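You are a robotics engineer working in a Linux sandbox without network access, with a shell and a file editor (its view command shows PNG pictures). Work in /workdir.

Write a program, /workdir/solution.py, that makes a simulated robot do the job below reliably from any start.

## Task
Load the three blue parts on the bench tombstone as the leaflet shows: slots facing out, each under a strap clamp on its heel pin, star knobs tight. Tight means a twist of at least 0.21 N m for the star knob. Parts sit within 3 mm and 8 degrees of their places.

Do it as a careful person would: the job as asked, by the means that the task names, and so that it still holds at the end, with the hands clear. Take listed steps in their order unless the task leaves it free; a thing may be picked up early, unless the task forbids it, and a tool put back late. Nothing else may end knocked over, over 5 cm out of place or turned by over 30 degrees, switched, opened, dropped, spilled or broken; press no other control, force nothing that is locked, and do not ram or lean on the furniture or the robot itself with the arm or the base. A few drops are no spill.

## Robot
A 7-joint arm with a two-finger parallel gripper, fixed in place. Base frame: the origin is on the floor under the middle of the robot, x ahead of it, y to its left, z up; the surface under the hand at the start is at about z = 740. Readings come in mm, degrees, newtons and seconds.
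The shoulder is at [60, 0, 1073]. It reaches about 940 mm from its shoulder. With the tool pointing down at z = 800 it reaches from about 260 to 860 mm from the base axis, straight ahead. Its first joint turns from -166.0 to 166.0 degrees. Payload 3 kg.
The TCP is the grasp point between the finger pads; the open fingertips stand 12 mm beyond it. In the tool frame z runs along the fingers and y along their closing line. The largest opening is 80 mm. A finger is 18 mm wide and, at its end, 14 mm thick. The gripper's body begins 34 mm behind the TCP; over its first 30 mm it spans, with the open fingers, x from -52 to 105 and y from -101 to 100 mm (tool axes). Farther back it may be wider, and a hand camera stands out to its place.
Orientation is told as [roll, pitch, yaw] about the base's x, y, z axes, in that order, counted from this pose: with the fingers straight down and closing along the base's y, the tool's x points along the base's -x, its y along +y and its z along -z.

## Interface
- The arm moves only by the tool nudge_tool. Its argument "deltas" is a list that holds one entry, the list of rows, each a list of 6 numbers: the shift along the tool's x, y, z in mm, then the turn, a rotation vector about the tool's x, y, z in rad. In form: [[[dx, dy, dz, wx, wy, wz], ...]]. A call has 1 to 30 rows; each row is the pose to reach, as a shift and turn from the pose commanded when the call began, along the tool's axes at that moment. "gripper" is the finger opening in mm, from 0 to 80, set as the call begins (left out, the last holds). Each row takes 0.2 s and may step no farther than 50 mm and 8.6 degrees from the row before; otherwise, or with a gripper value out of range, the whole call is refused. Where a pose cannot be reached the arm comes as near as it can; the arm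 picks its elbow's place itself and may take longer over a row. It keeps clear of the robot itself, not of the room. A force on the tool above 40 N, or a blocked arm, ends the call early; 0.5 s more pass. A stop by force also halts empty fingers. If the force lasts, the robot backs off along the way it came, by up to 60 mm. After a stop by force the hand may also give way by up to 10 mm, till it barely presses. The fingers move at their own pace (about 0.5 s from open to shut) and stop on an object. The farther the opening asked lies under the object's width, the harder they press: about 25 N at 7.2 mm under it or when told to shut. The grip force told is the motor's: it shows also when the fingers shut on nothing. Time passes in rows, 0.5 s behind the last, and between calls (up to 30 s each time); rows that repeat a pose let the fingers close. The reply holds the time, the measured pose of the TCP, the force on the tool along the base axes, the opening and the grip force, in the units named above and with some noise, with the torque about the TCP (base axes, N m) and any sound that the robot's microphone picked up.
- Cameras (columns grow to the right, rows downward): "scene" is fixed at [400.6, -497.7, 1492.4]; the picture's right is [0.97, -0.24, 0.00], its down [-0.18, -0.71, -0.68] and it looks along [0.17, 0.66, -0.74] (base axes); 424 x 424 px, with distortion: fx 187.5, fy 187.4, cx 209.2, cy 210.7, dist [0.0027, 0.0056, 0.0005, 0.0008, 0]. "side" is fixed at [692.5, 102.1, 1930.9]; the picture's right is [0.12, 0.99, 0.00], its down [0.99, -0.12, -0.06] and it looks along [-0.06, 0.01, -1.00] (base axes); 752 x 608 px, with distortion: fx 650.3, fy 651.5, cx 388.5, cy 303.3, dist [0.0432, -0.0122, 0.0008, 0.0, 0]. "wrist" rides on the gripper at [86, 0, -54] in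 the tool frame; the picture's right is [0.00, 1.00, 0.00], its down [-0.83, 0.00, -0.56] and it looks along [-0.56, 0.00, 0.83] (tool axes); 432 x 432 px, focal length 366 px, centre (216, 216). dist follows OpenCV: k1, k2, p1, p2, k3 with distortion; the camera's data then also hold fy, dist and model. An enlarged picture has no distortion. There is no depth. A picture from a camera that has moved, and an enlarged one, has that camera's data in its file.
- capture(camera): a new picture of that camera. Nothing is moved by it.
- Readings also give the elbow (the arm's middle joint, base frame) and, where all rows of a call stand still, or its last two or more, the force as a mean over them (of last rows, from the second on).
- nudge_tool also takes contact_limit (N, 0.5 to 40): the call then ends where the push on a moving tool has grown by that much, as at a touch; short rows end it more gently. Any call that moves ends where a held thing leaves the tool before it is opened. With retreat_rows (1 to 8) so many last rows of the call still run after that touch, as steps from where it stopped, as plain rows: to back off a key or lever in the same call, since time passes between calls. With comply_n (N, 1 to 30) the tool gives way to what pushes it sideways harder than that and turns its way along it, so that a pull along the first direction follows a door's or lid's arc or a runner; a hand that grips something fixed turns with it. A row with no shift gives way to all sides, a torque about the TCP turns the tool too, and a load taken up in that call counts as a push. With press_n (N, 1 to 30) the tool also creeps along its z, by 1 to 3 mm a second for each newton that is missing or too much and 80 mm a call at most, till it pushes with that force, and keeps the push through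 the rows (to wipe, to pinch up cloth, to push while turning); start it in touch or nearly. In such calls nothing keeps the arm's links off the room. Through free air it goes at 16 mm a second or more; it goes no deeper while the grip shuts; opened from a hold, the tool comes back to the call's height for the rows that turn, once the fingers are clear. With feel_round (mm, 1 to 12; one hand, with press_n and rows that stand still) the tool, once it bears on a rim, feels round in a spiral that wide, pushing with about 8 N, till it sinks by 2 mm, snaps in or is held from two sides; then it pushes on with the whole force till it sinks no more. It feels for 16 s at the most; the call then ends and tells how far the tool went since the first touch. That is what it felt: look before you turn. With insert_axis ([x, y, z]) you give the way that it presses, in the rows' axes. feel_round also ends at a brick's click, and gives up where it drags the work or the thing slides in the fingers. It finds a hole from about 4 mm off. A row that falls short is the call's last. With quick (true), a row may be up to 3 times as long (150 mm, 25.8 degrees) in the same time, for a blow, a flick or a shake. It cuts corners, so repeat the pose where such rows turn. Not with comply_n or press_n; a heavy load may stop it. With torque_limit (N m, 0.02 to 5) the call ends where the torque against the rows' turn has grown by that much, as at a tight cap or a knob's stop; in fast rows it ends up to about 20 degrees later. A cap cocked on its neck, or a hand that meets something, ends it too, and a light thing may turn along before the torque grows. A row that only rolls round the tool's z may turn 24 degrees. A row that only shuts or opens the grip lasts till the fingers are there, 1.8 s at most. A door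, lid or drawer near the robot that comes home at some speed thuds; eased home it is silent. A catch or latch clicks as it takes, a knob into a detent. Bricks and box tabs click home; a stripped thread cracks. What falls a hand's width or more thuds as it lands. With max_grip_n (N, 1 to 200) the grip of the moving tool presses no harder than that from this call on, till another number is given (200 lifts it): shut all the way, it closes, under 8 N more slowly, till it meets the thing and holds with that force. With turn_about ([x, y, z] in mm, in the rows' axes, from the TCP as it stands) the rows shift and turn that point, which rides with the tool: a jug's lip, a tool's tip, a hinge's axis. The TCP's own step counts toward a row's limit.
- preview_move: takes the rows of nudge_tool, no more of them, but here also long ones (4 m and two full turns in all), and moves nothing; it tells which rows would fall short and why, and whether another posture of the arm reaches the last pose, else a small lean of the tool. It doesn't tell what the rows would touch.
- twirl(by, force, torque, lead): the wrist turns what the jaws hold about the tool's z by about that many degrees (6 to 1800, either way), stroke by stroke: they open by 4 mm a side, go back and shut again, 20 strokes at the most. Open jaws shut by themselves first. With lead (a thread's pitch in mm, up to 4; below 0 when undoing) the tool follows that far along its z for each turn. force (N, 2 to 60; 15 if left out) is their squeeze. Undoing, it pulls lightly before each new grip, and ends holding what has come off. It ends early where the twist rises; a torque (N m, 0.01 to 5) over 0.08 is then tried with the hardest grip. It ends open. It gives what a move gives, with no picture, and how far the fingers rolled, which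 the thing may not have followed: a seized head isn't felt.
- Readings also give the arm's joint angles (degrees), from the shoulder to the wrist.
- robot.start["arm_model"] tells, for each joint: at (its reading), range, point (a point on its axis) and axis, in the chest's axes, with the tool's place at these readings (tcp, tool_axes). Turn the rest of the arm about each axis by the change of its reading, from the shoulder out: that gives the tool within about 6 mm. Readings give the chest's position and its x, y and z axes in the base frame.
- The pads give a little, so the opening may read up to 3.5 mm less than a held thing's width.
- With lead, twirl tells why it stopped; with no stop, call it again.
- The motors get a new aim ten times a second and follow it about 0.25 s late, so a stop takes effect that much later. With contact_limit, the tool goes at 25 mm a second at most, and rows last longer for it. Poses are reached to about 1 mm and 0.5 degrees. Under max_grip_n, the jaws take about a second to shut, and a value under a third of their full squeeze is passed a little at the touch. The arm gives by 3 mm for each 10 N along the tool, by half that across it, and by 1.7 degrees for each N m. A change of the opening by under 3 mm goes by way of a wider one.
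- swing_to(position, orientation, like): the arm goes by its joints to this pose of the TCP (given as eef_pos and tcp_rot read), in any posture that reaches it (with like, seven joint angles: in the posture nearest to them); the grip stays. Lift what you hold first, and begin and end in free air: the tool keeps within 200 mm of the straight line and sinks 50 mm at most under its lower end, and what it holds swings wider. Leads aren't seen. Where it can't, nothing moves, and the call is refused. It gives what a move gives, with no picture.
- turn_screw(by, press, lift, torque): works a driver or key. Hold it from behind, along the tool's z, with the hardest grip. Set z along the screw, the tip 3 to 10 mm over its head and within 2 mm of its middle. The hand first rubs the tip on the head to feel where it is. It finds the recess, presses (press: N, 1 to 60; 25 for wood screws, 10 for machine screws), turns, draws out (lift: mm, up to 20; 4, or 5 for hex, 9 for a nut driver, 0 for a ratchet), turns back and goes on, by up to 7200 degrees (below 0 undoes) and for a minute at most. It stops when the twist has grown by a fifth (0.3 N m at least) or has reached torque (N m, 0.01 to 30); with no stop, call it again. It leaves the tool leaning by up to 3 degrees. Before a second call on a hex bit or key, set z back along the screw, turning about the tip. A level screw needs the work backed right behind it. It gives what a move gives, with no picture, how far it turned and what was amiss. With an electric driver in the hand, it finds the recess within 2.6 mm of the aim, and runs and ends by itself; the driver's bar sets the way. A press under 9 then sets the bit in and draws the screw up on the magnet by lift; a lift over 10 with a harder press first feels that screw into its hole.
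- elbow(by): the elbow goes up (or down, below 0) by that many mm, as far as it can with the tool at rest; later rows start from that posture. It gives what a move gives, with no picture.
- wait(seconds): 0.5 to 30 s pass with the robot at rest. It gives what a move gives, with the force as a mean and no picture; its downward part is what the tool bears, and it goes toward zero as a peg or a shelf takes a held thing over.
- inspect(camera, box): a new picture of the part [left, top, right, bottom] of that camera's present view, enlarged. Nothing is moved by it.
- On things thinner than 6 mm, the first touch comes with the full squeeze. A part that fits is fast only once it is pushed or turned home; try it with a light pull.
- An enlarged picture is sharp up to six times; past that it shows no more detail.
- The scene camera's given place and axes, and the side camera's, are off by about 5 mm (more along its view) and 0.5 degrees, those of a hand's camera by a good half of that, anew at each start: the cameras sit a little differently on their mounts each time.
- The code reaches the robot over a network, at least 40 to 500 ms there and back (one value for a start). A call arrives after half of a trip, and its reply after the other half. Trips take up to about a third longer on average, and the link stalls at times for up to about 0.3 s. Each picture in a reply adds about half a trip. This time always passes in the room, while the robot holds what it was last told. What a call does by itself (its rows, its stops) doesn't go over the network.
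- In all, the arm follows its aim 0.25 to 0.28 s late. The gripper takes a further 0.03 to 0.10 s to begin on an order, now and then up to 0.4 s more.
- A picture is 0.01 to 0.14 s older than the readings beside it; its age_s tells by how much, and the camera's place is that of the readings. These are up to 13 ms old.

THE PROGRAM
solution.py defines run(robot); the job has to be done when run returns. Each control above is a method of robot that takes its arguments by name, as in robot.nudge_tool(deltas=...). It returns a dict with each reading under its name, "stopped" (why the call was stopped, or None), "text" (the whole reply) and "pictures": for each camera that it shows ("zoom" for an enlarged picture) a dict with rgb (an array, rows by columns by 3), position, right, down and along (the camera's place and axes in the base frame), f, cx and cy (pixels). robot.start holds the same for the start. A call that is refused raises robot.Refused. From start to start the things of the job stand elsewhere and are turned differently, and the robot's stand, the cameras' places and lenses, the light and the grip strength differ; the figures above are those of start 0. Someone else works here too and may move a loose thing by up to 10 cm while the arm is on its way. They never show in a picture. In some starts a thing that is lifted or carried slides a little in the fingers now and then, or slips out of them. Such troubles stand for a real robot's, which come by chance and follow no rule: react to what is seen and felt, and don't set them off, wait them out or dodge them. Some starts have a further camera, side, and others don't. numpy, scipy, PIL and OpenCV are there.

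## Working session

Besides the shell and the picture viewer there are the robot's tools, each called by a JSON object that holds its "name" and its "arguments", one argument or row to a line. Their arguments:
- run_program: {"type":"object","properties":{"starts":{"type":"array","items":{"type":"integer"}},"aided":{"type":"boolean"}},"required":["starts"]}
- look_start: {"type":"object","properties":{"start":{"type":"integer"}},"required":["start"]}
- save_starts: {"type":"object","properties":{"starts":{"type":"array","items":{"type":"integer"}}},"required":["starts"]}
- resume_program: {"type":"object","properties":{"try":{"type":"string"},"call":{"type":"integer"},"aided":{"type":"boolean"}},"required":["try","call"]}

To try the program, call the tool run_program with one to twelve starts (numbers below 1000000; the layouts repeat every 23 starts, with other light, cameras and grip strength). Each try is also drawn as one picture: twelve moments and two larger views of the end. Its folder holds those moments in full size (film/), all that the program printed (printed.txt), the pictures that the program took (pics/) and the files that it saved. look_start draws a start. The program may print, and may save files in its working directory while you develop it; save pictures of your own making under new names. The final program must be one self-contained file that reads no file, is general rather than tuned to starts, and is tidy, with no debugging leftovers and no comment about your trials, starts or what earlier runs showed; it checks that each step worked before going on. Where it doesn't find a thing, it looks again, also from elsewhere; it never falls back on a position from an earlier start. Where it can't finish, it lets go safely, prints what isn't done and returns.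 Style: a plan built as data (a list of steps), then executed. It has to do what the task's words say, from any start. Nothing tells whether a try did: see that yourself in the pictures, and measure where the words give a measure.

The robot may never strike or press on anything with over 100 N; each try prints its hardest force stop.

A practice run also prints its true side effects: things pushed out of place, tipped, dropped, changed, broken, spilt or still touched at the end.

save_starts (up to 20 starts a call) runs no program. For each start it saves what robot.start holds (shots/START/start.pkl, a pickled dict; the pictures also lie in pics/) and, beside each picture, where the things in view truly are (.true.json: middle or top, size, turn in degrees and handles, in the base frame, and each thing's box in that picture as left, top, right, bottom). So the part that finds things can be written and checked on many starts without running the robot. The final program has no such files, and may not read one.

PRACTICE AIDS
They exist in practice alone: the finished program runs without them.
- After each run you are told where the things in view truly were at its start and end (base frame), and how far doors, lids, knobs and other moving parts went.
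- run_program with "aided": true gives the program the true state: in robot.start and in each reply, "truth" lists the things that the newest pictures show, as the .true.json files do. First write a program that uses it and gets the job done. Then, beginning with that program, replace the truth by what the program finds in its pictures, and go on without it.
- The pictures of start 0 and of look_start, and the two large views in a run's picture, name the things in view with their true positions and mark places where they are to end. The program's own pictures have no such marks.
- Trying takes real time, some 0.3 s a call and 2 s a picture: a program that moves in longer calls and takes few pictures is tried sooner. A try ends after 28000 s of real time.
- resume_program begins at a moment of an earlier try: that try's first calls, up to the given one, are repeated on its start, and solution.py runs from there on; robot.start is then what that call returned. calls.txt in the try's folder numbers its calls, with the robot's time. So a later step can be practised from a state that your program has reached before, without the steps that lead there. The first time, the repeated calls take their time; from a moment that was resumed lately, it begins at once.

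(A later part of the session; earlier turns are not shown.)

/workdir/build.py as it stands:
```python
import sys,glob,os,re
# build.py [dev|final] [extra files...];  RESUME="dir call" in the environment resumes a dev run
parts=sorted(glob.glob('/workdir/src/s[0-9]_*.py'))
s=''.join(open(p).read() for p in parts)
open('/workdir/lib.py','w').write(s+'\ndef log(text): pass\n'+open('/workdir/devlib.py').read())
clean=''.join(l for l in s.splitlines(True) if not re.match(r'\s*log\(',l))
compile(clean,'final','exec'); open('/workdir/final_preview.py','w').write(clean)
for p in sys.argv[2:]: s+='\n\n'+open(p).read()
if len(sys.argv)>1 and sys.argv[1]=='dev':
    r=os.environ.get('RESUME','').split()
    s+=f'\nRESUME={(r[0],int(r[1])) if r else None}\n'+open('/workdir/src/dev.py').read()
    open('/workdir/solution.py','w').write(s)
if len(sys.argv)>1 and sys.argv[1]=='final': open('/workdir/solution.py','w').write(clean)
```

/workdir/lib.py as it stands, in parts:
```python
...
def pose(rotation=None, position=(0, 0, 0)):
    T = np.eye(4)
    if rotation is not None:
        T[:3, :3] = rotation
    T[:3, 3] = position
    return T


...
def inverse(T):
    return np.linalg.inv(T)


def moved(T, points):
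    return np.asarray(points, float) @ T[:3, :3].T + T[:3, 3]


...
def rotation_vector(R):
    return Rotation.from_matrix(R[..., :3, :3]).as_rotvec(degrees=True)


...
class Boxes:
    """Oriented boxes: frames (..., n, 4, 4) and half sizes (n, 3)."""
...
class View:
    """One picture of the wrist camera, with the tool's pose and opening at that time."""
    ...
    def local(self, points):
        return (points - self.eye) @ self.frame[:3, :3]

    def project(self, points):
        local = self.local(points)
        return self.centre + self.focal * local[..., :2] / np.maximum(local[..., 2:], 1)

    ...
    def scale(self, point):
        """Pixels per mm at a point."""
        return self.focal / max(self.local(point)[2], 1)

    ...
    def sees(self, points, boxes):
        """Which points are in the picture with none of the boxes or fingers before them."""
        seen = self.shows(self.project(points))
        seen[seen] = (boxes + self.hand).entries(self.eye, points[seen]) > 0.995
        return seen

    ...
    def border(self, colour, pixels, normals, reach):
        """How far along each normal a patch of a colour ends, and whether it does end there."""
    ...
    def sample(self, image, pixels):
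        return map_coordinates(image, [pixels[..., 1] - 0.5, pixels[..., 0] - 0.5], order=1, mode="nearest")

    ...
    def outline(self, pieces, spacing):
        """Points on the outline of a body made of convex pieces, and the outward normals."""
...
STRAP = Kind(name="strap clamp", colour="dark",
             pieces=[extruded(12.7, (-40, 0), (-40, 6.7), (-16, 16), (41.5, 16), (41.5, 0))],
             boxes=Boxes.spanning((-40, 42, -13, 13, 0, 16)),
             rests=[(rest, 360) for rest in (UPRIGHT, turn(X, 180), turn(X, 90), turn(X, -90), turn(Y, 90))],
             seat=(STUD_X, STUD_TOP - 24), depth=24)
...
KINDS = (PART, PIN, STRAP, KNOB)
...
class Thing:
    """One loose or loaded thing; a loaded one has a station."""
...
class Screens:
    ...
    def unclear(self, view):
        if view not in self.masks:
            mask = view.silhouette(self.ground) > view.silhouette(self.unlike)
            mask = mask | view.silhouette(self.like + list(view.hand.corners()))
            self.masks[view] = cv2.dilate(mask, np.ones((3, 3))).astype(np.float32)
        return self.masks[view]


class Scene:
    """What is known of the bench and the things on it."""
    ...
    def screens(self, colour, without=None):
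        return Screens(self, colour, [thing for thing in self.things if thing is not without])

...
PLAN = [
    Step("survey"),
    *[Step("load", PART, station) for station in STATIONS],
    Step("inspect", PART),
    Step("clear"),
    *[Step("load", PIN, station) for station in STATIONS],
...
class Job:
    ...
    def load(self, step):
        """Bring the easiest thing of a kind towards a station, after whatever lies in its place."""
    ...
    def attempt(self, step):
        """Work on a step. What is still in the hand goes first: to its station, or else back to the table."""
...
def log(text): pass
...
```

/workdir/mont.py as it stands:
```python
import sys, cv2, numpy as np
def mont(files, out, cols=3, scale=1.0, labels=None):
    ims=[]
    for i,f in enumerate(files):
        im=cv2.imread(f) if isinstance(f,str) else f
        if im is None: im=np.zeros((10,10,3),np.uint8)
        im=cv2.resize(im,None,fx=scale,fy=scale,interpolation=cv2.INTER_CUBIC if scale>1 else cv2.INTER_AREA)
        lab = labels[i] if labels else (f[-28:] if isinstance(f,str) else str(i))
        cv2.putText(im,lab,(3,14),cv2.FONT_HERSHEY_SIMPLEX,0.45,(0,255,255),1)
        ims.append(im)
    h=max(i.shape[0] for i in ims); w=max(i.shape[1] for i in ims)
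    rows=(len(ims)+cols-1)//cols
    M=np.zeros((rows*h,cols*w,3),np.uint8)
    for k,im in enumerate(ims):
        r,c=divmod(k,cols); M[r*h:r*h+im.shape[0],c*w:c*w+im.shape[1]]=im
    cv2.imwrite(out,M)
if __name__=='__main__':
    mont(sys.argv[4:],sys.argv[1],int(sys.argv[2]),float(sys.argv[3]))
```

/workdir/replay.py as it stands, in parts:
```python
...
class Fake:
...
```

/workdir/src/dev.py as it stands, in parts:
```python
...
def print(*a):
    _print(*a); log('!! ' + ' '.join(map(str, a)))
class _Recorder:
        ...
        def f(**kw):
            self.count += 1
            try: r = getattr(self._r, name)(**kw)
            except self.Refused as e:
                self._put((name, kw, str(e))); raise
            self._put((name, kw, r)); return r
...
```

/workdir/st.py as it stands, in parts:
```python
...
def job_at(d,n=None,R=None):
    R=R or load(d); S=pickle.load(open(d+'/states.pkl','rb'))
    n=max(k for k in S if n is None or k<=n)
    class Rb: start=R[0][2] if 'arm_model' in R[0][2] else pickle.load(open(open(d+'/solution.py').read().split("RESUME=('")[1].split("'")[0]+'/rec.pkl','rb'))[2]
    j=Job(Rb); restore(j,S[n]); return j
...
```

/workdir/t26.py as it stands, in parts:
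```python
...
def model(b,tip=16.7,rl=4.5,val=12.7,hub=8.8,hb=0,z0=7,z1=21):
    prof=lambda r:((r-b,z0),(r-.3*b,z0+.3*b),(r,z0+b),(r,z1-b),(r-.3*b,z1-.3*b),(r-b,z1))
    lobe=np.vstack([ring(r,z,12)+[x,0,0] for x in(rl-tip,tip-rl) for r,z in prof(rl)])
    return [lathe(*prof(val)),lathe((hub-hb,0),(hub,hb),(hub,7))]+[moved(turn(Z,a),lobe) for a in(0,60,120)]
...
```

```bash
cd /workdir && cat lg.sh t28.py t33.py t21.py st.py src/dev.py; grep -n "" runs/027_start64/log.txt | sed -n '55,140p' | cut -c1-200
```

```text
#!/bin/bash
# condensed log
grep -v "^  firm\|^  slid\|entry off\|^  gripped" runs/$1/log.txt | sed 's/  */ /g; s/\[ /[/g' | awk '/^ \[call/{printf " %s",$0; next}{printf "\n%s",$0}' | cut -c1-${2:-170}
from st import *
import sys
d=sys.argv[1]; R=load(d)
for i in range(int(sys.argv[2]),int(sys.argv[3])):
    n,kw,r=R[i]
    if isinstance(r,str): print(i,n,'REFUSED',r[:150]); continue
    if 'eef_pos' not in r: print(i,n); continue
    k={a:b for a,b in kw.items() if a not in('deltas','position','orientation','like')}
    print(i,n,k,len(kw['deltas'][0]) if 'deltas' in kw else '',r['clock'],r['eef_pos'],r['tcp_rot'],'F',r['ft_force'],'T',r['wrist_torque'],'w',r['gripper_width'],'j7',r['joint angles'][6],r['stopped'],' | '.join(r['text'].splitlines()[12:])[:200])
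from rec import load
import numpy as np, cv2, sys
from PIL import Image
R=load(sys.argv[1]); ims=[]
for i in range(int(sys.argv[2]),int(sys.argv[3])):
    if R[i][0] in('inspect','capture'):
        p=R[i][2]['pictures']; p=p.get('zoom') or p['wrist']; ims.append(cv2.resize(p['rgb'],(700,700),interpolation=cv2.INTER_CUBIC))
print(len(ims))
while len(ims)%2: ims.append(ims[0]*0)
Image.fromarray(np.vstack([np.hstack(ims[i:i+2]) for i in range(0,len(ims),2)])).save('v/t33.png')
from lib import *
import pickle,sys
from mont import mont
got=pickle.load(open('v/inhand.pkl','rb'))
def draw(v,th,sc,reach=2):
    s=v.scale(th.middle); im=v.rgb.clip(0,255).astype(np.uint8)[...,::-1].copy(); k=432/im.shape[0]; im=cv2.resize(im,(432,432),interpolation=cv2.INTER_AREA)
    P,N=v.outline(th.pieces,max(2*s,2)); px=v.project(P)
    seen=v.sees(P,sc.before)&(v.sample(sc.unclear(v),px+2*N)<.5)
    m,hh=v.border(th.kind.colour,px,N,max(reach*s,2))
    for p,n_,mm,ok,h_ in zip(px,N,m,seen,hh):
        cv2.circle(im,tuple((p*k-.5).round().astype(int)),1,(0,255,0) if ok else (0,0,255),-1)
        if ok and h_: cv2.circle(im,tuple(((p+mm*n_)*k-.5).round().astype(int)),1,(255,255,255),-1)
    return im,f'{np.median(m[seen&hh])/s if (seen&hh).any() else 0:.2f}mm s={s:.1f} {v.size}'
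if __name__=='__main__':
    ims,labs=zip(*[draw(*g[:3]) for g in got[:14]])
    idx=[0,1,4,5,6,7,9,10,11,12,13]
    mont([ims[i] for i in idx],'v/a.png',4,1,[f'{i} '+labs[i] for i in idx])
"""Offline helpers on dev runs: job at a saved state; views of calls."""
import lib, pickle, sys, re
from lib import *
from rec import load
src=open('src/dev.py').read(); exec(src[src.index('def restore'):src.index('Job.attempt, Job.__init__ = _att')])
def job_at(d,n=None,R=None):
    R=R or load(d); S=pickle.load(open(d+'/states.pkl','rb'))
    n=max(k for k in S if n is None or k<=n)
    class Rb: start=R[0][2] if 'arm_model' in R[0][2] else pickle.load(open(open(d+'/solution.py').read().split("RESUME=('")[1].split("'")[0]+'/rec.pkl','rb'))[2]
    j=Job(Rb); restore(j,S[n]); return j
def view_at(j,R,i,point=None):
    p=R[i][2]['pictures']; p=p.get('zoom') or p['wrist']
    r=[x[2] for x in R[:i] if not isinstance(x[2],str) and 'eef_pos' in x[2]][-1]
    v=View(j.eyes.camera,p,r['gripper_width'])
    if point is not None: v.range=v.local(point)[2]
    return v,r


# ==== development only: record every call for offline replay ====
import pickle as _pickle, time as _time
_run = run
_logf = open('log.txt', 'w')
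def log(text):
    _logf.write(text and text + '\n'); _logf.flush()
_print = print
def print(*a):
    _print(*a); log('!! ' + ' '.join(map(str, a)))
class _Recorder:
    def __init__(self, robot):
        self._r = robot; self.start = robot.start; self.Refused = robot.Refused
        self.count = 0
        self._f = open('rec.pkl', 'wb'); self._put(('start', {}, robot.start))
    def _put(self, x):
        _pickle.dump(x, self._f); self._f.flush()
    def __getattr__(self, name):
        def f(**kw):
            self.count += 1
            try: r = getattr(self._r, name)(**kw)
            except self.Refused as e:
                self._put((name, kw, str(e))); raise
            self._put((name, kw, r)); return r
        return f
def run(robot):
    _run(_Recorder(robot))

_attempt, _init = Job.attempt, Job.__init__
_states = {}
def _att(self, step):
    T = lambda t: t and (t.kind.name, t.pose.copy(), t.station, t.tight)
    c = self.eyes.camera; a = self.arm
    _states[a.robot.count] = dict(bench=self.scene.bench, leaflet=(self.scene.leaflet.frames, self.scene.leaflet.halves), things=[T(t) for t in self.scene.things],
        camera=(c.correction, c.bias, c.white), finished=[PLAN.index(s) for s in self.finished if s in PLAN], held=T(self.hands.held), width=self.hands.width,
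        reading={k: v for k, v in a.reading.items() if k != 'pictures'}, aim=a.aim, troubled=self.troubled)
    _pickle.dump(_states, open('states.pkl', 'wb')); log(f'   [call {a.robot.count}]')
    _attempt(self, step)
def _in(self, robot):
    if not RESUME: return _init(self, robot)
    d, n = RESUME
    robot.start = _pickle.load(open(f'/workdir/{d}/rec.pkl', 'rb'))[2]
    _init(self, robot); restore(self, _pickle.load(open(f'/workdir/{d}/states.pkl', 'rb'))[n])
def restore(self, s):
    K = {k.name: k for k in KINDS}; T = lambda t: t and Thing(K[t[0]], *t[1:]); c = self.eyes.camera
    self.scene.bench = s['bench']; self.scene.leaflet = Boxes(*s['leaflet']); self.scene.things = [T(t) for t in s['things']]
    c.correction, c.bias, c.white = s['camera']; self.finished = {PLAN[i] for i in s['finished']}
    self.hands.hold(T(s['held'])); self.hands.width = s['width']; self.arm.note(s['reading']); self.arm.aim = s['aim']; self.troubled = s['troubled']
Job.attempt, Job.__init__ = _att, _in
55:  entry off [ 0.4 -0.1  0.2]
56:  left 1.6 early 2.0 off [-0.2  0.4 -0.4] force [-1.3, 0.7, 0.2]
57:load heel pin at the right station (423 s)
58:   [call 169]
59:  heel pin at [ 721.8 -123.5  757. ] cost 1.2 lean 7 grasp [ 0.9  0.  31.9]
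60:  confirm 0.99 [-0.1  0.2 -0. ] -4.9
61:  gripped 17.1 off [-0.2  0.2 -0.4]
62:  in hand: not in sight
63:  entry off [0.1 0.2 0.1]
64:  left 14.0 early 2.0 off [ 0.2  0.2 12. ] force [-0.3, 0.3, 0.1]
65:  felt: left 0.5 off [-0.6 -0.2 -1.5] stopped in row 3: it sank and bears again, or is held from two sides; the commanded pose is now the measured one
66:inspect heel pin (469 s)
67:   [call 190]
68:  blue part 0.0 0.82 [-0.   0.3 -0.9] 0.2
69:  blue part 90.0 0.82 [ 0.2  0.2 -0.7] 0.2
70:  blue part -90.0 0.82 [-0.1 -0.1 -0.9] 0.0
71:  heel pin 0.0 0.93 [0.3 0.1 0. ] 7.2
72:  heel pin 90.0 0.89 [ 0.2  0.4 -0. ] -3.8
73:  heel pin -90.0 0.86 [-0.1  0.1  0.5] -1.4
74:load strap clamp at the middle station (487 s)
75:   [call 199]
76:  strap clamp at [ 687.8 -465.6  748. ] cost 0.8 lean 0 grasp [ 2.   0.  14.5]
77:  confirm 0.98 [ 0.3  0.2 -0. ] 0.1
78:  gripped 26.1 off [-0.1  0.3 -0.1]
79:  firm 0.48 [0.22 0.15 0.01] [-0.  -0.1  0.2]
80:  slid 0.76 [-0.07  0.05 -1.14] [-0.   4.8  0.4]
81:  firm 0.67 [-0.22 -0.02 -0.01] [ 0.   0.2 -0. ]
82:  slid 0.77 [-3.05 -0.01  2.84] [-0.  -1.7 -0.1]
83:  firm 0.74 [ 0.43 -0.01  0.06] [-0.  -0.1 -0. ]
84:  slid 0.70 [ 1.34 -0.04 -0.78] [-0.   0.4 -0.2]
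85:  entry off [0.3 0.2 0.1]
86:  left 18.9 early 0.0 off [ 0.6  0.5 18.9] force [0.6, 0.1, -0.1]
87:load strap clamp at the left station (533 s)
88:   [call 224]
89:  strap clamp at [ 682.1 -241.   748. ] cost 0.8 lean 0 grasp [ 2.   0.  14.5]
90:  confirm 0.69 [-0.8 -0.1 -0. ] 0.3
91:  gripped 26.1 off [-0.5 -0.3 -0.1]
92:  firm 0.91 [ 0.   -0.02 -0.08] [ 0.   0.2 -0. ]
93:  slid 0.95 [ 0.49 -0.02 -0.6 ] [-0.   0.8 -0.1]
94:  entry off [ 0.1  0.1 -0.3]
95:  left -0.3 early 0.0 off [ 0.8  0.6 -0.3] force [-0.4, -0.2, 4.5]
96:load strap clamp at the right station (580 s)
97:   [call 246]
98:  strap clamp at [385.  -86.3 748. ] cost 1.0 lean 8 grasp [ 1.2  0.  14.4]
99:  confirm 0.86 [-0.1 -0.8 -0. ] 0.0
100:  gripped 25.9 off [0.6 0.1 0. ]
101:  firm 0.46 [ 0.17  0.02 -0.01] [-0.  0.  0.]
102:  slid 0.79 [ 0.53 -0.   -4.09] [-0.  -3.3  0. ]
103:  firm 0.76 [-0.22  0.04 -0.03] [-0.   0.   0.1]
104:  slid 0.81 [ 0.36  0.05 -2.14] [-0.  -5.6  0.4]
105:  entry off [ 0.3  0.1 -0.2]
106:  left 23.8 early 0.0 off [ 0.  -0.2 23.8] force [0.1, -0.7, -0.8]
107:  felt: left 3.4 off [-1.6 -0.8  3.4] stopped in row 3: it sank and bears again, or is held from two sides; the commanded pose is now the measured one
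108:inspect strap clamp (643 s)
109:   [call 274]
110:  blue part 0.0 0.78 [-0.2  0.3 -1.9] 0.2
111:  blue part 90.0 0.78 [ 0.1  0.3 -1.8] 0.1
112:  blue part -90.0 0.78 [-0.3 -0.2 -1.6] 0.1
113:  strap clamp 0.0 0.23 [0.8 1.9 5.9] -0.2
114:  strap clamp 90.0 0.71 [ 0.7  1.  -1.1] 0.0
115:  strap clamp -90.0 0.72 [-0.4 -0.7 -0.7] -0.2
116:!! inspect strap clamp: something is not in its place
117:load strap clamp at the middle station (663 s)
118:   [call 283]
119:survey knob [456 -84 751] 0 | knob [ 560 -347  751] 0 | knob [ 636 -404  751] 0
120:survey knob [456 -84 751] 0 | knob [ 560 -347  751] 0 | knob [ 636 -404  751] 0
121:survey knob [456 -84 751] 0 | knob [ 560 -347  751] 0 | knob [ 636 -404  751] 0
122:  doubt strap clamp [622.  51. 887.]
123:  doubt strap clamp [610. 159. 887.]
124:  doubt strap clamp [654.  71. 887.]
125:load strap clamp at the middle station (824 s)
126:   [call 362]
127:!! load strap clamp at the middle station: no strap clamp is to be seen
128:load strap clamp at the middle station (824 s)
129:   [call 362]
130:survey knob [456 -83 751] 0 | knob [ 560 -347  751] 0 | knob [ 636 -404  751] 0
131:survey knob [456 -83 751] 0 | knob [ 560 -347  751] 0 | knob [ 636 -404  751] 0 | lamp [624  63 931] 23
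132:load strap clamp at the middle station (889 s)
133:   [call 397]
134:!! load strap clamp at the middle station: the strap clamp is gone from its place
135:load strap clamp at the middle station (902 s)
136:   [call 401]
137:survey knob [456 -83 751] 0 | knob [ 560 -346  751] 0 | knob [ 636 -404  751] 0
138:survey knob [456 -84 751] 0 | knob [ 560 -347  751] 0 | knob [ 636 -404  751] 0
139:survey knob [456 -84 751] 0 | knob [ 560 -347  751] 0 | knob [ 636 -404  751] 0
140:  doubt strap clamp [618.  51. 887.]
```

```bash
cd /workdir && export OMP_NUM_THREADS=1 OPENBLAS_NUM_THREADS=1 && python3 build.py >/dev/null; python3 t28.py runs/027_start64 199 275 | cut -c1-230; python3 t33.py runs/027_start64 207 224; cat rec.py replay.py
```

```text
199 inspect
200 swing_to {}  492.5 [714.4, -314.1, 932.4] [0.0, 64.1, 80.0] F [-0.5, 1.4, -0.5] T [-0.02, -0.02, -0.01] w 25.0 j7 -55.2 None 
201 inspect
202 swing_to {}  495.5 [624.5, -519.2, 973.6] [-0.2, 4.3, 40.0] F [-0.6, -0.2, -0.3] T [-0.01, 0.01, 0.01] w 25.0 j7 -80.2 None 
203 inspect
204 nudge_tool {'gripper': 36.0} 3 497.9 [624.4, -519.2, 973.6] [-0.1, 3.9, 40.0] F [0.4, 0.5, 0.5] T [-0.04, 0.0, -0.01] w 36.3 j7 -80.4 None chest axes: [[1.0, 0.0, 0.0], [0.0, 1.0, 0.0], [0.0, 0.0, 1.0]]
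205 swing_to {}  500.0 [686.9, -464.9, 885.1] [-0.2, 0.2, -0.1] F [0.5, 0.2, -0.1] T [0.0, 0.01, 0.0] w 36.3 j7 -36.5 None 
206 nudge_tool {'contact_limit': 5.0} 11 504.9 [686.8, -464.8, 782.3] [-0.1, 0.2, 0.0] F [0.8, -0.1, -1.0] T [0.01, 0.01, -0.03] w 36.3 j7 -36.6 None 
207 inspect
208 swing_to {}  506.5 [686.9, -464.9, 782.6] [-0.1, 0.2, 0.0] F [-0.3, 0.2, -0.4] T [0.01, -0.03, 0.0] w 36.3 j7 -36.6 None 
209 nudge_tool {'contact_limit': 5.0} 10 509.3 [687.0, -465.2, 754.6] [-0.1, 0.2, 0.0] F [-0.7, 0.4, -0.4] T [-0.01, -0.01, -0.01] w 36.3 j7 -36.6 None 
210 nudge_tool {'gripper': 0.0} 3 511.1 [687.0, -465.1, 754.6] [-0.1, 0.2, 0.0] F [0.7, 0.9, 0.4] T [0.02, 0.08, 0.01] w 26.1 j7 -36.6 None chest axes: [[1.0, 0.0, 0.0], [0.0, 1.0, 0.0], [0.0, 0.0, 1.0]]
211 nudge_tool {} 9 513.7 [686.4, -464.5, 884.4] [-0.1, 0.2, 0.0] F [-1.1, 0.4, -2.1] T [0.02, -0.01, 0.01] w 26.1 j7 -36.7 None 
212 swing_to {}  515.3 [686.2, -464.5, 1005.1] [-0.1, 0.2, 0.0] F [0.4, -0.3, -1.2] T [-0.01, 0.01, -0.02] w 26.1 j7 -36.7 None 
213 swing_to {}  519.6 [618.5, 60.4, 966.5] [0.0, -0.1, -180.0] F [-0.2, -1.0, -2.1] T [0.01, 0.02, 0.02] w 26.1 j7 -173.4 None 
214 capture
215 swing_to {}  521.3 [619.2, 60.5, 965.3] [0.1, -5.0, -179.5] F [-0.3, -1.1, -1.8] T [-0.02, 0.04, -0.02] w 26.1 j7 -174.1 None 
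216 capture
217 swing_to {}  522.9 [621.3, 60.1, 968.2] [-0.1, -3.1, -179.6] F [-0.3, -0.1, -1.2] T [0.0, 0.02, -0.01] w 26.1 j7 -174.2 None 
218 capture
219 nudge_tool {'contact_limit': 5.0} 2 524.8 [621.2, 60.6, 950.8] [-0.1, -3.1, -179.5] F [0.3, -0.2, -1.5] T [0.01, 0.02, 0.02] w 26.1 j7 -174.1 None 
220 swing_to {}  525.9 [621.4, 60.2, 946.1] [-0.1, -3.1, -179.5] F [-0.5, 1.1, -1.5] T [0.03, -0.01, 0.01] w 26.1 j7 -174.1 None 
221 nudge_tool {'contact_limit': 5.0} 30 529.2 [621.7, 60.5, 937.4] [-0.1, -3.1, -179.5] F [0.6, 0.1, -0.1] T [-0.01, 0.04, -0.02] w 26.1 j7 -174.1 stopped in row 13: the force on the tool changed by as much as was asked; the comm
222 nudge_tool {} 1 530.3 [621.7, 60.5, 937.4] [-0.1, -3.1, -179.5] F [0.5, -0.1, 0.3] T [0.03, 0.02, 0.01] w 26.1 j7 -174.1 None chest axes: [[1.0, 0.0, 0.0], [0.0, 1.0, 0.0], [0.0, 0.0, 1.0]]
223 nudge_tool {'gripper': 34.1} 3 531.9 [621.7, 60.5, 937.4] [-0.1, -3.1, -179.5] F [-0.1, 0.6, -0.2] T [-0.01, -0.01, 0.02] w 33.8 j7 -174.0 None chest axes: [[1.0, 0.0, 0.0], [0.0, 1.0, 0.0], [0.0, 0.0, 1.0]]
224 nudge_tool {} 2 533.1 [621.9, 59.7, 967.6] [-0.1, -3.1, -179.5] F [0.5, 0.3, -0.1] T [0.0, 0.03, 0.02] w 33.8 j7 -174.2 None 
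225 swing_to {}  536.0 [667.2, -322.7, 972.9] [0.0, 4.2, 80.1] F [-0.7, -0.1, 0.2] T [0.0, -0.01, 0.03] w 33.8 j7 -104.7 None 
226 inspect
227 swing_to {}  540.0 [759.5, -212.6, 974.0] [-0.1, 4.1, -159.9] F [-0.4, 0.3, 0.3] T [-0.03, 0.01, 0.04] w 33.8 j7 -205.5 None 
228 inspect
229 nudge_tool {'gripper': 36.0} 3 542.7 [759.6, -212.4, 974.0] [-0.1, 4.1, -160.1] F [0.6, 0.6, -0.1] T [-0.02, -0.04, -0.03] w 35.9 j7 -205.3 None chest axes: [[1.0, 0.0, 0.0], [0.0, 1.0, 0.0], [0.0, 0.0, 1.0]]
230 swing_to {}  546.1 [682.8, -239.7, 884.8] [-0.1, -0.1, 82.9] F [0.5, 0.5, 0.0] T [0.05, -0.01, 0.01] w 35.9 j7 -103.3 None 
231 nudge_tool {'contact_limit': 5.0} 11 551.0 [682.4, -239.8, 782.1] [-0.1, 0.0, 83.0] F [0.1, -0.3, 0.4] T [0.01, 0.06, 0.0] w 35.9 j7 -103.0 None 
232 capture
233 swing_to {}  552.5 [681.6, -239.4, 781.9] [0.0, 0.0, 83.0] F [-0.6, -0.6, 0.0] T [0.02, 0.01, 0.0] w 35.9 j7 -103.0 None 
234 nudge_tool {'contact_limit': 5.0} 10 555.3 [681.8, -239.4, 754.7] [0.0, 0.0, 83.0] F [0.0, 0.5, -0.1] T [0.01, -0.05, 0.02] w 35.9 j7 -102.9 None 
235 nudge_tool {'gripper': 0.0} 3 556.9 [681.8, -239.4, 754.6] [0.0, 0.0, 83.0] F [-0.2, -0.5, 0.1] T [0.02, -0.02, 0.01] w 26.1 j7 -102.9 None chest axes: [[1.0, 0.0, 0.0], [0.0, 1.0, 0.0], [0.0, 0.0, 1.0]]
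236 nudge_tool {} 9 559.5 [681.7, -239.6, 885.1] [0.0, -0.1, 83.0] F [0.2, 0.0, -3.1] T [-0.04, 0.0, -0.01] w 26.1 j7 -102.9 None 
237 swing_to {}  560.9 [681.5, -239.3, 1004.6] [0.0, -0.1, 83.0] F [0.4, 0.2, -2.3] T [0.0, 0.02, 0.02] w 26.1 j7 -103.2 None 
238 swing_to {}  564.7 [618.8, 150.1, 967.0] [0.1, 0.2, 0.3] F [-0.6, 0.0, -2.6] T [-0.03, -0.02, 0.02] w 26.1 j7 14.9 None 
239 capture
240 nudge_tool {'contact_limit': 5.0} 2 566.8 [618.9, 150.6, 948.4] [-0.1, -0.2, 0.3] F [0.1, 0.5, -1.1] T [-0.03, 0.03, 0.02] w 26.1 j7 15.3 None 
241 swing_to {}  567.9 [618.6, 150.0, 944.1] [-0.1, -0.2, 0.3] F [-0.9, -0.1, -2.2] T [-0.04, -0.01, -0.02] w 26.1 j7 15.3 None 
242 nudge_tool {'contact_limit': 5.0} 30 574.8 [619.3, 150.5, 916.6] [-0.1, -0.1, 0.3] F [0.4, 0.3, 1.8] T [-0.01, 0.08, 0.04] w 26.1 j7 15.3 None 
243 nudge_tool {'contact_limit': 5.0} 1 575.8 [619.3, 150.5, 916.6] [-0.1, -0.1, 0.3] F [-0.4, -0.2, 4.5] T [0.0, 0.09, 0.02] w 26.1 j7 15.3 None 
244 nudge_tool {} 1 576.9 [619.4, 150.8, 916.6] [-0.1, -0.1, 0.3] F [-0.9, -1.5, -1.0] T [-0.01, 0.05, 0.02] w 26.1 j7 15.5 None 
245 nudge_tool {'gripper': 34.1} 3 578.5 [619.4, 150.8, 916.6] [-0.1, -0.1, 0.3] F [-0.4, -0.6, -0.2] T [-0.02, 0.02, 0.0] w 33.9 j7 15.5 None chest axes: [[1.0, 0.0, 0.0], [0.0, 1.0, 0.0], [0.0, 0.0, 1.0]]
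246 nudge_tool {} 4 580.1 [619.5, 150.4, 967.2] [-0.1, -0.2, 0.3] F [0.4, -0.3, 0.1] T [-0.01, 0.02, 0.02] w 33.9 j7 15.2 None 
247 swing_to {}  581.4 [620.2, 150.8, 1002.2] [-0.1, -0.2, 0.3] F [0.0, -0.6, 0.2] T [-0.02, 0.0, 0.02] w 33.9 j7 15.2 None 
248 swing_to {}  583.4 [411.8, 65.7, 932.3] [-0.2, 64.3, 80.2] F [-0.2, 0.1, 0.3] T [0.0, 0.01, -0.04] w 33.9 j7 -23.4 None 
249 inspect
250 swing_to {}  585.1 [411.0, 65.3, 1021.3] [0.0, 64.0, 80.5] F [-0.1, 0.4, -0.6] T [0.02, 0.01, 0.01] w 33.9 j7 -31.3 None 
251 swing_to {}  589.6 [505.2, -130.2, 951.9] [0.1, -7.8, 159.9] F [-0.2, 0.0, -0.5] T [-0.01, 0.0, 0.0] w 33.9 j7 -176.5 None 
252 inspect
253 nudge_tool {'gripper': 36.0} 3 591.7 [505.6, -130.2, 951.8] [0.1, -7.8, 159.8] F [-0.4, -0.4, 0.1] T [0.01, 0.04, 0.01] w 35.8 j7 -176.4 None chest axes: [[1.0, 0.0, 0.0], [0.0, 1.0, 0.0], [0.0, 0.0, 1.0]]
254 swing_to {}  595.8 [449.9, -102.3, 914.9] [7.0, -1.0, 27.7] F [-0.1, 0.4, -0.3] T [-0.01, -0.04, 0.01] w 35.8 j7 -48.7 None 
255 swing_to {}  599.8 [385.2, -86.0, 884.9] [0.1, 7.5, -105.4] F [0.3, -0.1, 0.8] T [0.01, -0.01, 0.01] w 35.8 j7 77.1 None 
256 nudge_tool {'contact_limit': 5.0} 11 604.6 [385.3, -85.2, 783.0] [0.0, 7.5, -105.3] F [0.4, -0.1, 0.5] T [-0.01, -0.03, 0.01] w 35.8 j7 47.7 None 
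257 inspect
258 swing_to {}  606.1 [384.9, -85.8, 782.9] [0.0, 7.5, -105.3] F [-0.2, 0.9, 0.4] T [0.03, 0.0, 0.03] w 35.8 j7 47.6 None 
259 nudge_tool {'contact_limit': 5.0} 10 609.0 [385.3, -86.2, 754.6] [0.0, 7.5, -105.3] F [0.2, 0.4, 0.4] T [0.0, -0.02, 0.0] w 35.8 j7 36.9 None 
260 nudge_tool {'gripper': 0.0} 3 610.6 [385.2, -86.2, 754.5] [0.0, 7.5, -105.3] F [0.5, -1.0, 0.5] T [-0.01, 0.04, 0.02] w 25.9 j7 37.0 None chest axes: [[1.0, 0.0, 0.0], [0.0, 1.0, 0.0], [0.0, 0.0, 1.0]]
261 nudge_tool {} 9 613.3 [385.1, -86.7, 884.1] [-0.1, 7.5, -105.3] F [-1.1, 1.2, -1.8] T [0.02, 0.02, 0.01] w 25.9 j7 77.5 None 
262 swing_to {}  614.9 [385.2, -86.4, 1004.5] [-0.3, 7.4, -105.6] F [-0.5, -0.7, -2.0] T [-0.04, 0.02, 0.01] w 25.9 j7 85.0 None 
263 swing_to {}  619.1 [502.2, -77.9, 1004.0] [-0.7, -4.5, 36.7] F [-0.6, 0.4, -1.8] T [-0.01, -0.01, -0.01] w 25.9 j7 -48.8 None 
264 swing_to {}  623.3 [617.8, -29.7, 966.4] [0.0, 7.5, 179.8] F [0.4, 1.3, -2.1] T [0.0, 0.0, -0.01] w 25.9 j7 -183.5 None 
265 capture
266 swing_to {}  624.9 [618.0, -29.7, 962.9] [0.2, 10.6, -179.8] F [0.8, 0.3, -1.4] T [0.01, 0.02, 0.0] w 25.9 j7 -184.2 None 
267 capture
268 nudge_tool {'contact_limit': 5.0} 2 626.9 [618.1, -29.9, 945.6] [0.1, 10.6, -179.8] F [0.3, -0.2, -1.6] T [0.0, 0.0, -0.01] w 25.9 j7 -184.2 None 
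269 swing_to {}  627.9 [618.3, -29.9, 940.1] [0.1, 10.6, -179.8] F [-1.1, -0.2, -1.4] T [0.02, -0.02, 0.0] w 25.9 j7 -184.2 None 
270 nudge_tool {'contact_limit': 5.0} 30 630.2 [618.0, -30.2, 936.6] [0.1, 10.6, -179.8] F [0.1, -0.7, -0.8] T [-0.01, 0.0, 0.02] w 25.9 j7 -184.3 stopped in row 8: the force on the tool changed by as much as was asked; the comman
271 nudge_tool {'press_n': 8, 'feel_round': 3, 'insert_axis': [-0.18661804105139143, 1.0498727112679093e-05, 0.9824325455948191]} 3 638.5 [616.4, -30.8, 916.2] [0.0, 11.2, 179.9] F [-0.3, 0.8, -1.1] T [0.0, -0.07, -0.02] w 25.9 j7
272 nudge_tool {} 1 639.5 [616.6, -30.9, 916.6] [0.0, 11.2, 179.8] F [-0.7, 0.2, -1.7] T [0.0, 0.03, 0.01] w 25.9 j7 -184.2 None chest axes: [[1.0, 0.0, 0.0], [0.0, 1.0, 0.0], [0.0, 0.0, 1.0]]
273 nudge_tool {'gripper': 33.9} 3 641.1 [616.6, -30.8, 916.7] [0.0, 11.2, 179.8] F [0.7, -0.3, 0.0] T [-0.02, 0.01, -0.01] w 34.0 j7 -184.2 None chest axes: [[1.0, 0.0, 0.0], [0.0, 1.0, 0.0], [0.0, 0.0, 1.0]]
274 nudge_tool {} 4 642.8 [616.1, -30.6, 966.0] [0.0, 11.2, 179.8] F [0.0, 0.6, 0.0] T [0.05, -0.04, -0.02] w 34.0 j7 -183.9 None 
4
import pickle,glob
def load(d):
    out=[]
    with open(d+'/rec.pkl','rb') as f:
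        while True:
            try: out.append(pickle.load(f))
            except EOFError: break
    return out
def pics(d):
    """(picture, last reading) pairs"""
    R=load(d); last=R[0][2]; out=[]
    for n,kw,r in R[1:]:
        if isinstance(r,str): continue
        if n in('capture','inspect'): out.append((r['pictures']['wrist' if n=='capture' else 'zoom'],last))
        elif 'eef_pos' in r: last=r
    return R[0][2],out
"""Replay a recorded run through the present lib up to the first differing call; hooks can capture data."""
import lib, pickle, sys, time
from rec import load
import numpy as np
class End(Exception): pass
class Fake:
    class Refused(Exception): pass
    def __init__(s,d,strict=False):
        s.R=load(d); s.start=s.R[0][2]; s.i=1
    def __getattr__(s,name):
        def f(**kw):
            if s.i>=len(s.R) or s.R[s.i][0]!=name: raise End(f'{s.i} {name}')
            r=s.R[s.i][2]; s.i+=1
            if isinstance(r,str): raise s.Refused(r)
            return r
        return f
```

View /workdir/v/t33.png

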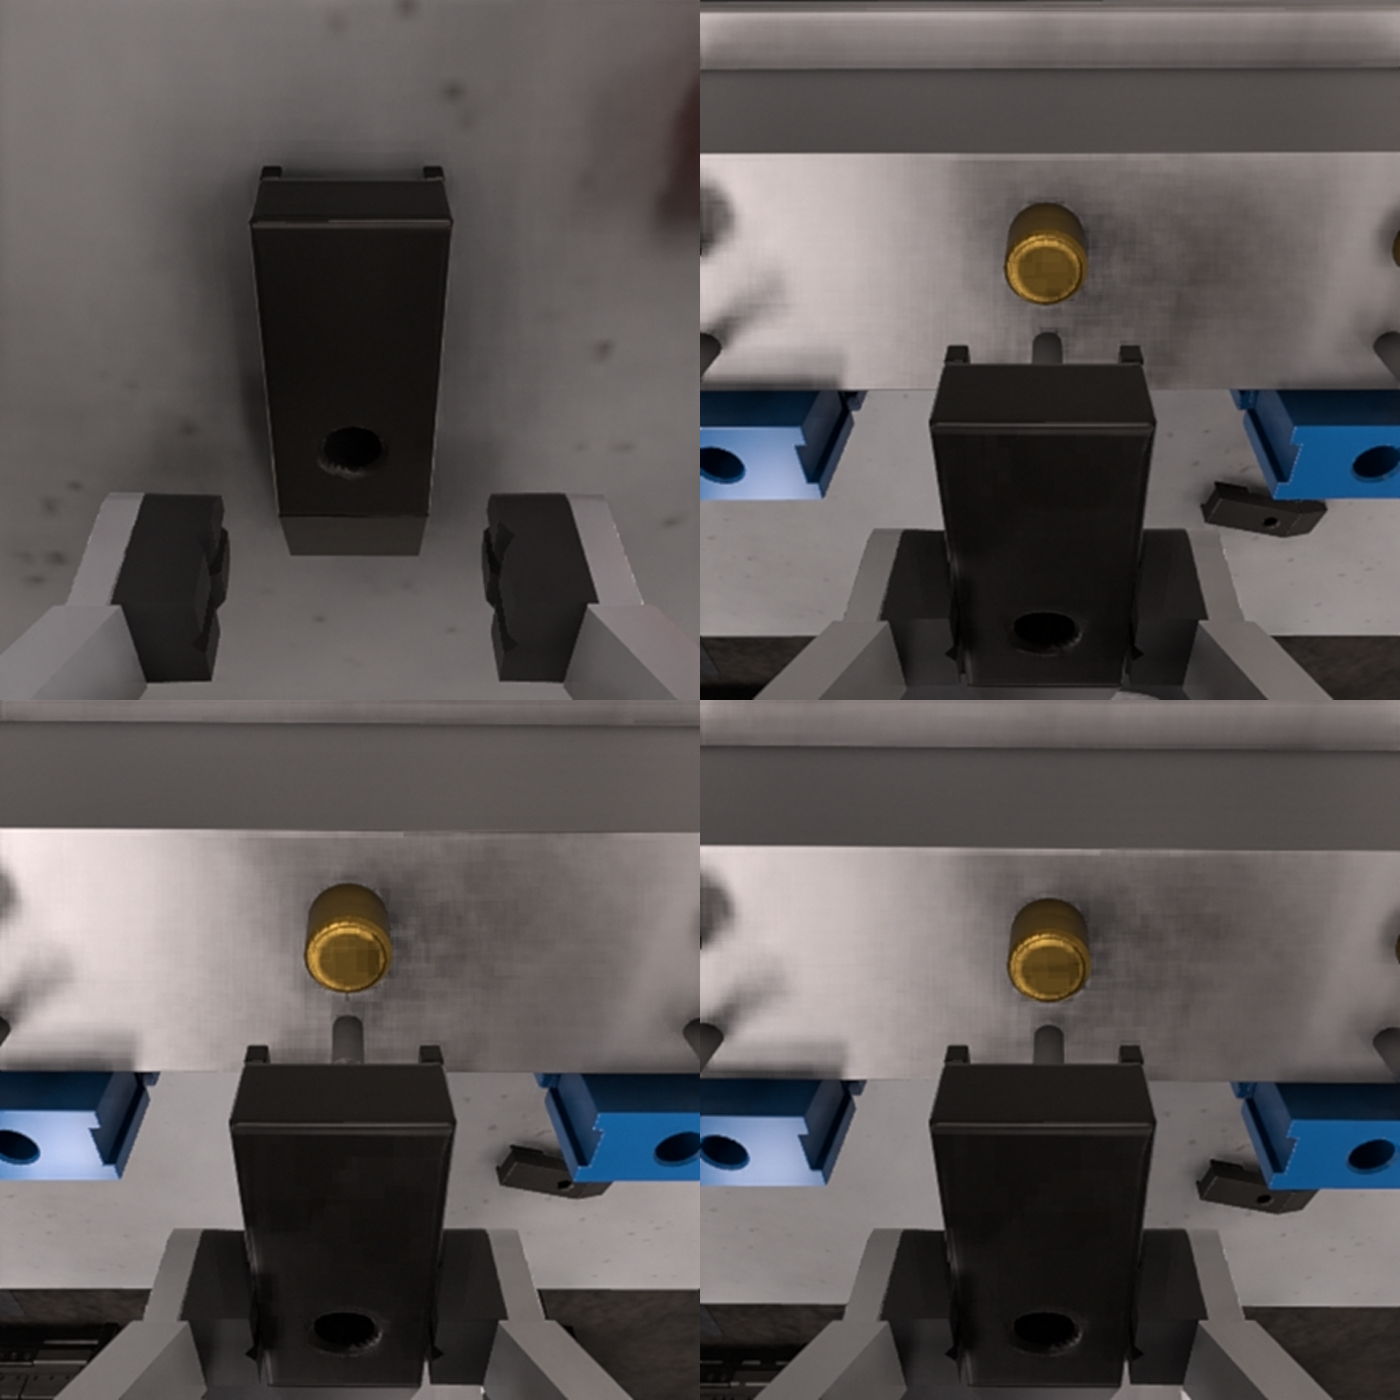

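```bash
cd /workdir && export OMP_NUM_THREADS=1 OPENBLAS_NUM_THREADS=1 && cat > t37.py <<'E'
"""collect in-hand views by replaying attempts from the saved states"""
from st import *
import glob, replay, sys
from multiprocessing import Pool
def one(d):
    R=load(d); S=pickle.load(open(d+'/states.pkl','rb')); out=[]
    L=open(d+'/log.txt').read().splitlines()
    steps={}
    for a,b in zip(L,L[1:]):
        m=re.match(r'   \[call (\d+)\]',b)
        if m: steps[int(m[1])]=a.rsplit(' (',1)[0]
    for n in S:
        st=[s for s in PLAN if str(s)==steps.get(n)]
        if not st or st[0].action!='load' or S[n]['troubled']: continue
        j=job_at(d,n,R); f=replay.Fake.__new__(replay.Fake); f.R=R; f.start=R[0][2]; f.i=n+1; j.arm.robot=f
        first=[None]
        orig=j.eyes.in_hand
        def hook(held):
            if first[0] is None: first[0]=held.pose.copy()
            k=f.i; r=orig(held)
            p=R[k][2]['pictures']; p=p.get('zoom') or p['wrist']
            out.append(dict(d=d,n=n,k=k,kind=held.kind.name,first=first[0],held=held.pose.copy(),tool=j.arm.tool.copy(),opening=j.arm.opening,pic=p,
                camera=(j.eyes.camera.correction,j.eyes.camera.bias,j.eyes.camera.white),things=[(t.kind.name,t.pose.copy(),t.station) for t in j.scene.things],
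                bench=j.scene.bench,leaflet=(j.scene.leaflet.frames,j.scene.leaflet.halves),result=r and r.pose.copy()))
            return r
        j.eyes.in_hand=hook
        try: j.attempt(st[0])
        except (replay.End,Trouble) as e: pass
        except Exception as e: print(d,n,repr(e))
    return out
if __name__=='__main__':
    ds=sorted(glob.glob('runs/027_start*/'))+sorted(glob.glob('runs/026_start*/'))
    with Pool(4) as p: res=sum(p.map(one,[d[:-1] for d in ds]),[])
    pickle.dump(res,open('v/inhand2.pkl','wb')); print(len(res),{k.name:sum(r['kind']==k.name for r in res) for k in KINDS})
E
nproc; time python3 t37.py 2>&1 | tail -20
```

```text
1
Still running in the background as job /tmp/bash_jobs.1000/c651aff87797 (pid 7046).
```

```bash
cd /workdir; J=/tmp/bash_jobs.1000/c651aff87797; cat $J/rc $J/stdout $J/stderr 2>&1; ps aux | grep t37 | head; ls -la v/inhand2.pkl
```

```text
0
1
308 {'blue part': 82, 'heel pin': 65, 'strap clamp': 82, 'star knob': 79}

real	14m30.971s
user	25m40.709s
sys	1m10.085s
agent     7083  0.0  0.0   4320  2576 ?        S    22:58   0:00 grep t37
-rw-r--r-- 1 agent agent 173603284 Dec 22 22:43 v/inhand2.pkl
```

```bash
cd /workdir && export OMP_NUM_THREADS=1 OPENBLAS_NUM_THREADS=1
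cat > ih.py <<'E'
from lib import *
import lib, pickle
K={k.name:k for k in KINDS}
def items(kind):
    out=[]
    for r in pickle.load(open('v/inhand2.pkl','rb')):
        if r['kind']!=kind.name: continue
        class C: pass
        c=C(); c.correction,c.bias,c.white=r['camera']
        sc=Scene(); sc.bench=r['bench']; sc.leaflet=Boxes(*r['leaflet']); sc.things=[Thing(K[n],p,s) for n,p,s in r['things']]
        th=Thing(kind,r['tool']@r['first'])
        v=View(c,r['pic'],r['opening']); v.range=v.local(th.middle)[2]
        out.append((v,th,sc,r))
    return out
def draw(v,th,sc,reach=2,size=432):
    s=v.scale(th.middle); im=(255*(v.rgb.clip(0,255)/255)**0.6).astype(np.uint8)[...,::-1].copy(); k=size/im.shape[0]; im=cv2.resize(im,(size,size),interpolation=cv2.INTER_CUBIC)
    P,N=v.outline(th.pieces,max(2*s,2)); px=v.project(P)
    seen=v.sees(P,sc.before)&(v.sample(sc.unclear(v),px+2*N)<.5)
    m,hh=v.border(th.kind.colour,px,N,max(reach*s,2))
    for p,n_,mm,ok,h_ in zip(px,N,m,seen,hh):
        cv2.circle(im,tuple((p*k-.5).round().astype(int)),1,(0,255,0) if ok else (0,0,255),-1)
        if ok and h_: cv2.circle(im,tuple(((p+mm*n_)*k-.5).round().astype(int)),1,(255,255,255),-1)
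    return im
E
cat > t38.py <<'E'
from ih import *
from mont import mont
I=items(STRAP); seen=set(); ims=[]; labs=[]
for i,(v,th,sc,r) in enumerate(I):
    if (r['d'],r['n']) in seen: continue
    seen.add((r['d'],r['n']))
    g=inverse(r['first']); cam=moved(inverse(th.pose),v.eye)
    ch=r['result']@inverse(r['first']) if r['result'] is not None else np.eye(4)
    print(i,r['d'][5:],r['k'],'grasp',g[:3,3].round(0),'cam',cam.round(0),'chg',ch[:3,3].round(1),rotation_vector(ch).round(1)[1])
E
python3 t38.py | sed 's/  */ /g'
```

```text
0 027_start46 325 grasp [ 2. 0. 14.] cam [-86. 1. 73.] chg [ 0.1 -0. -0.1] 0.2
1 027_start46 348 grasp [ 3. -0. 15.] cam [98. -1. 61.] chg [ 2. 0. -1.9] -2.1
4 027_start46 356 grasp [ 5. -0. 12.] cam [97. -2. 64.] chg [0. 0. 5.9] 12.0
7 027_start46 382 grasp [ 2. 0. 15.] cam [-86. 1. 73.] chg [-0. -0. -0.1] 0.2
8 027_start49 270 grasp [ 2. 0. 15.] cam [-87. -1. 69.] chg [1. 0.1 1.1] -1.7
9 027_start49 292 grasp [ 2. 0. 15.] cam [-87. -1. 69.] chg [-0.3 0.2 -0.1] 0.3
10 027_start49 314 grasp [ 3. -0. 14.] cam [98. 1. 56.] chg [1.2 0. 4.8] -0.1
12 027_start50 322 grasp [ 2. 0. 14.] cam [-84. 1. 67.] chg [-0.2 0.1 -0.1] 0.3
13 027_start50 343 grasp [ 3. -0. 15.] cam [95. 0. 56.] chg [1.7 0. 3.2] 5.4
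16 027_start50 369 grasp [-10. 0. 18.] cam [-95. -0. 71.] chg [-0.1 0.1 -0.1] 0.2
17 027_start58 275 grasp [ 2. 0. 15.] cam [-85. 2. 69.] chg [-0. 0. -0.] 0.1
18 027_start58 298 grasp [ 2. 0. 14.] cam [-86. 2. 69.] chg [-0.2 0.3 -0. ] 0.1
19 027_start58 322 grasp [ 2. 0. 15.] cam [-86. 1. 70.] chg [-0.2 -0. -0.1] 0.2
20 027_start59 308 grasp [ 2. 0. 15.] cam [-86. 2. 70.] chg [-0.1 0.2 -0. ] 0.1
21 027_start59 330 grasp [ 2. 0. 15.] cam [-93. 2. 58.] chg [ 0. 0.1 -0.1] 0.2
22 027_start59 354 grasp [ 3. -0. 15.] cam [98. -2. 58.] chg [-0.8 -0. -0.8] 5.0
24 027_start62 200 grasp [ 2. 0. 15.] cam [-82. 1. 73.] chg [-0.6 0.1 -0.1] 0.3
25 027_start62 221 grasp [ 2. 0. 14.] cam [-82. 1. 71.] chg [-0.5 0. -0.1] 0.3
26 027_start62 241 grasp [ 2. 0. 14.] cam [-82. 1. 72.] chg [-0.3 -0. -0.1] 0.2
27 027_start64 214 grasp [ 2. -0. 15.] cam [86. -1. 67.] chg [-0.6 0.1 -1.2] 4.8
30 027_start64 239 grasp [ 2. 0. 15.] cam [-82. 1. 66.] chg [-0. -0. -0.1] 0.2
31 027_start64 265 grasp [ 2. -0. 15.] cam [79. -1. 77.] chg [ 0.9 -0. -4. ] -3.3
33 027_start67 304 grasp [ 3. 0. 14.] cam [-86. -1. 73.] chg [-0.1 -0.1 -0. ] 0.1
34 027_start67 327 grasp [ 2. 0. 14.] cam [-87. -0. 72.] chg [-0.2 -0. -0.1] 0.2
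35 027_start67 350 grasp [ 2. -0. 14.] cam [91. 0. 72.] chg [-0.3 0. -3. ] 1.5
37 027_start71 223 grasp [ 2. 0. 15.] cam [-81. 1. 69.] chg [-0.3 -0.2 -0.1] 0.2
38 027_start71 246 grasp [ 3. -0. 14.] cam [85. -2. 68.] chg [-0.8 0.1 -1. ] 5.6
41 027_start71 271 grasp [ 2. 0. 14.] cam [-81. 1. 68.] chg [ 0. -0.1 -0. ] 0.1
42 027_start77 268 grasp [ 2. -0. 15.] cam [91. -3. 72.] chg [-0.6 0. -1.6] 5.3
45 027_start77 293 grasp [ 2. -0. 14.] cam [91. -3. 71.] chg [-0.3 0.1 -1.2] 5.4
47 027_start77 316 grasp [ 3. 0. 14.] cam [-77. 3. 82.] chg [-0.3 0.1 -0.1] 0.1
48 027_start79 263 grasp [ 2. -0. 15.] cam [83. -0. 66.] chg [-1.2 0. -0.7] 5.2
51 027_start79 271 grasp [ 3. 0. 14.] cam [88. -0. 58.] chg [-0.2 0. -0. ] -0.0
52 027_start79 292 grasp [ 2. 0. 14.] cam [-79. 1. 66.] chg [0.6 0.2 0. ] -0.0
53 027_start79 335 grasp [-11. -0. 17.] cam [63. -0. 79.] chg [-2. 0. 1.1] 0.2
54 027_start91 381 grasp [ 2. 0. 16.] cam [-85. 0. 69.] chg [-0.2 0.1 -0. ] 0.1
55 027_start91 402 grasp [ 3. 0. 15.] cam [-76. -1. 78.] chg [-0.1 -0.1 -0. ] -0.0
56 027_start91 424 grasp [ 2. 0. 14.] cam [-85. -1. 68.] chg [-0.1 -0.2 0. ] 0.0
57 026_start1 248 grasp [ 2. 0. 15.] cam [-85. 0. 70.] chg [-0.3 0.1 -0.1] 0.3
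58 026_start1 280 grasp [ 2. 0. 15.] cam [-85. 0. 70.] chg [ 0.1 0.1 -0. ] 0.1
59 026_start1 302 grasp [ 2. 0. 15.] cam [-85. 0. 70.] chg [-0.4 -0. -0.1] 0.2
60 026_start14 225 grasp [ 2. 0. 14.] cam [-83. 1. 68.] chg [ 0.2 -0. -0. ] 0.1
61 026_start14 247 grasp [ 1. 0. 15.] cam [-91. 1. 57.] chg [ 0.2 0.1 -0. ] 0.1
62 026_start14 269 grasp [ 2. 0. 15.] cam [-90. 0. 57.] chg [-0.6 -0.2 -0.1] 0.3
63 026_start15 211 grasp [ 3. 0. 15.] cam [-86. -1. 71.] chg [-0.1 0.1 -0.1] 0.2
64 026_start15 233 grasp [ 3. 0. 15.] cam [-86. -0. 71.] chg [-0.5 0. -0.1] 0.4
65 026_start15 253 grasp [ 1. 0. 15.] cam [-94. -1. 58.] chg [1. 0. 0.1] -0.3
66 026_start17 228 grasp [ 2. 0. 14.] cam [-87. 2. 71.] chg [-0. -0.1 -0.1] 0.2
67 026_start17 250 grasp [ 2. 0. 15.] cam [-87. 1. 71.] chg [-0.4 -0.2 -0.1] 0.2
68 026_start17 270 grasp [ 1. 0. 15.] cam [-95. 2. 60.] chg [-0.1 -0. -0. ] 0.2
69 026_start19 280 grasp [ 3. 0. 14.] cam [-74. 1. 73.] chg [-0.1 -0. -0. ] 0.0
70 026_start19 305 grasp [ 3. -0. 14.] cam [93. -1. 51.] chg [ 0.1 -0. 0.1] -0.1
71 026_start19 327 grasp [ 3. -0. 15.] cam [93. -1. 51.] chg [-0.2 -0. -1. ] 5.1
73 026_start20 200 grasp [ 2. 0. 14.] cam [-84. 2. 64.] chg [ 0.1 -0.1 -0. ] 0.1
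74 026_start20 222 grasp [ 2. 0. 18.] cam [-84. 2. 68.] chg [-0.2 -0.2 -0.1] 0.2
75 026_start20 246 grasp [29. 0. 15.] cam [-63. 2. 53.] chg [-0.3 0. 0. ] 0.2
76 026_start22 254 grasp [ 3. 0. 15.] cam [-83. 0. 67.] chg [-0.3 -0.1 -0.1] 0.2
77 026_start22 275 grasp [ 3. 0. 15.] cam [-75. 1. 77.] chg [-0.2 -0. -0. ] 0.0
78 026_start22 297 grasp [ 1. 0. 15.] cam [-84. 0. 67.] chg [ 0.2 -0. -0. ] 0.0
79 026_start7 238 grasp [ 2. 0. 14.] cam [-86. 0. 72.] chg [-0.5 0.1 -0.1] 0.4
80 026_start7 261 grasp [ 2. 0. 15.] cam [-85. -0. 72.] chg [-0.5 0.1 -0.1] 0.2
81 026_start7 296 grasp [-14. 0. 17.] cam [-116. -1. 36.] chg [-0. 0. 0.] 0.0
```

```bash
cd /workdir && export OMP_NUM_THREADS=1 OPENBLAS_NUM_THREADS=1 && cat > t39.py <<'E'
from ih import *
I=items(STRAP)
ims=[draw(I[i][0],I[i][1],I[i][2].screens('dark'),3,520) for i in (1,10,13,27,31,42,0,30,81)]
cv2.imwrite('v/a.png',np.vstack([np.hstack(ims[i:i+3]) for i in (0,3,6)]))
E
python3 t39.py
```

```text
(no output)
```

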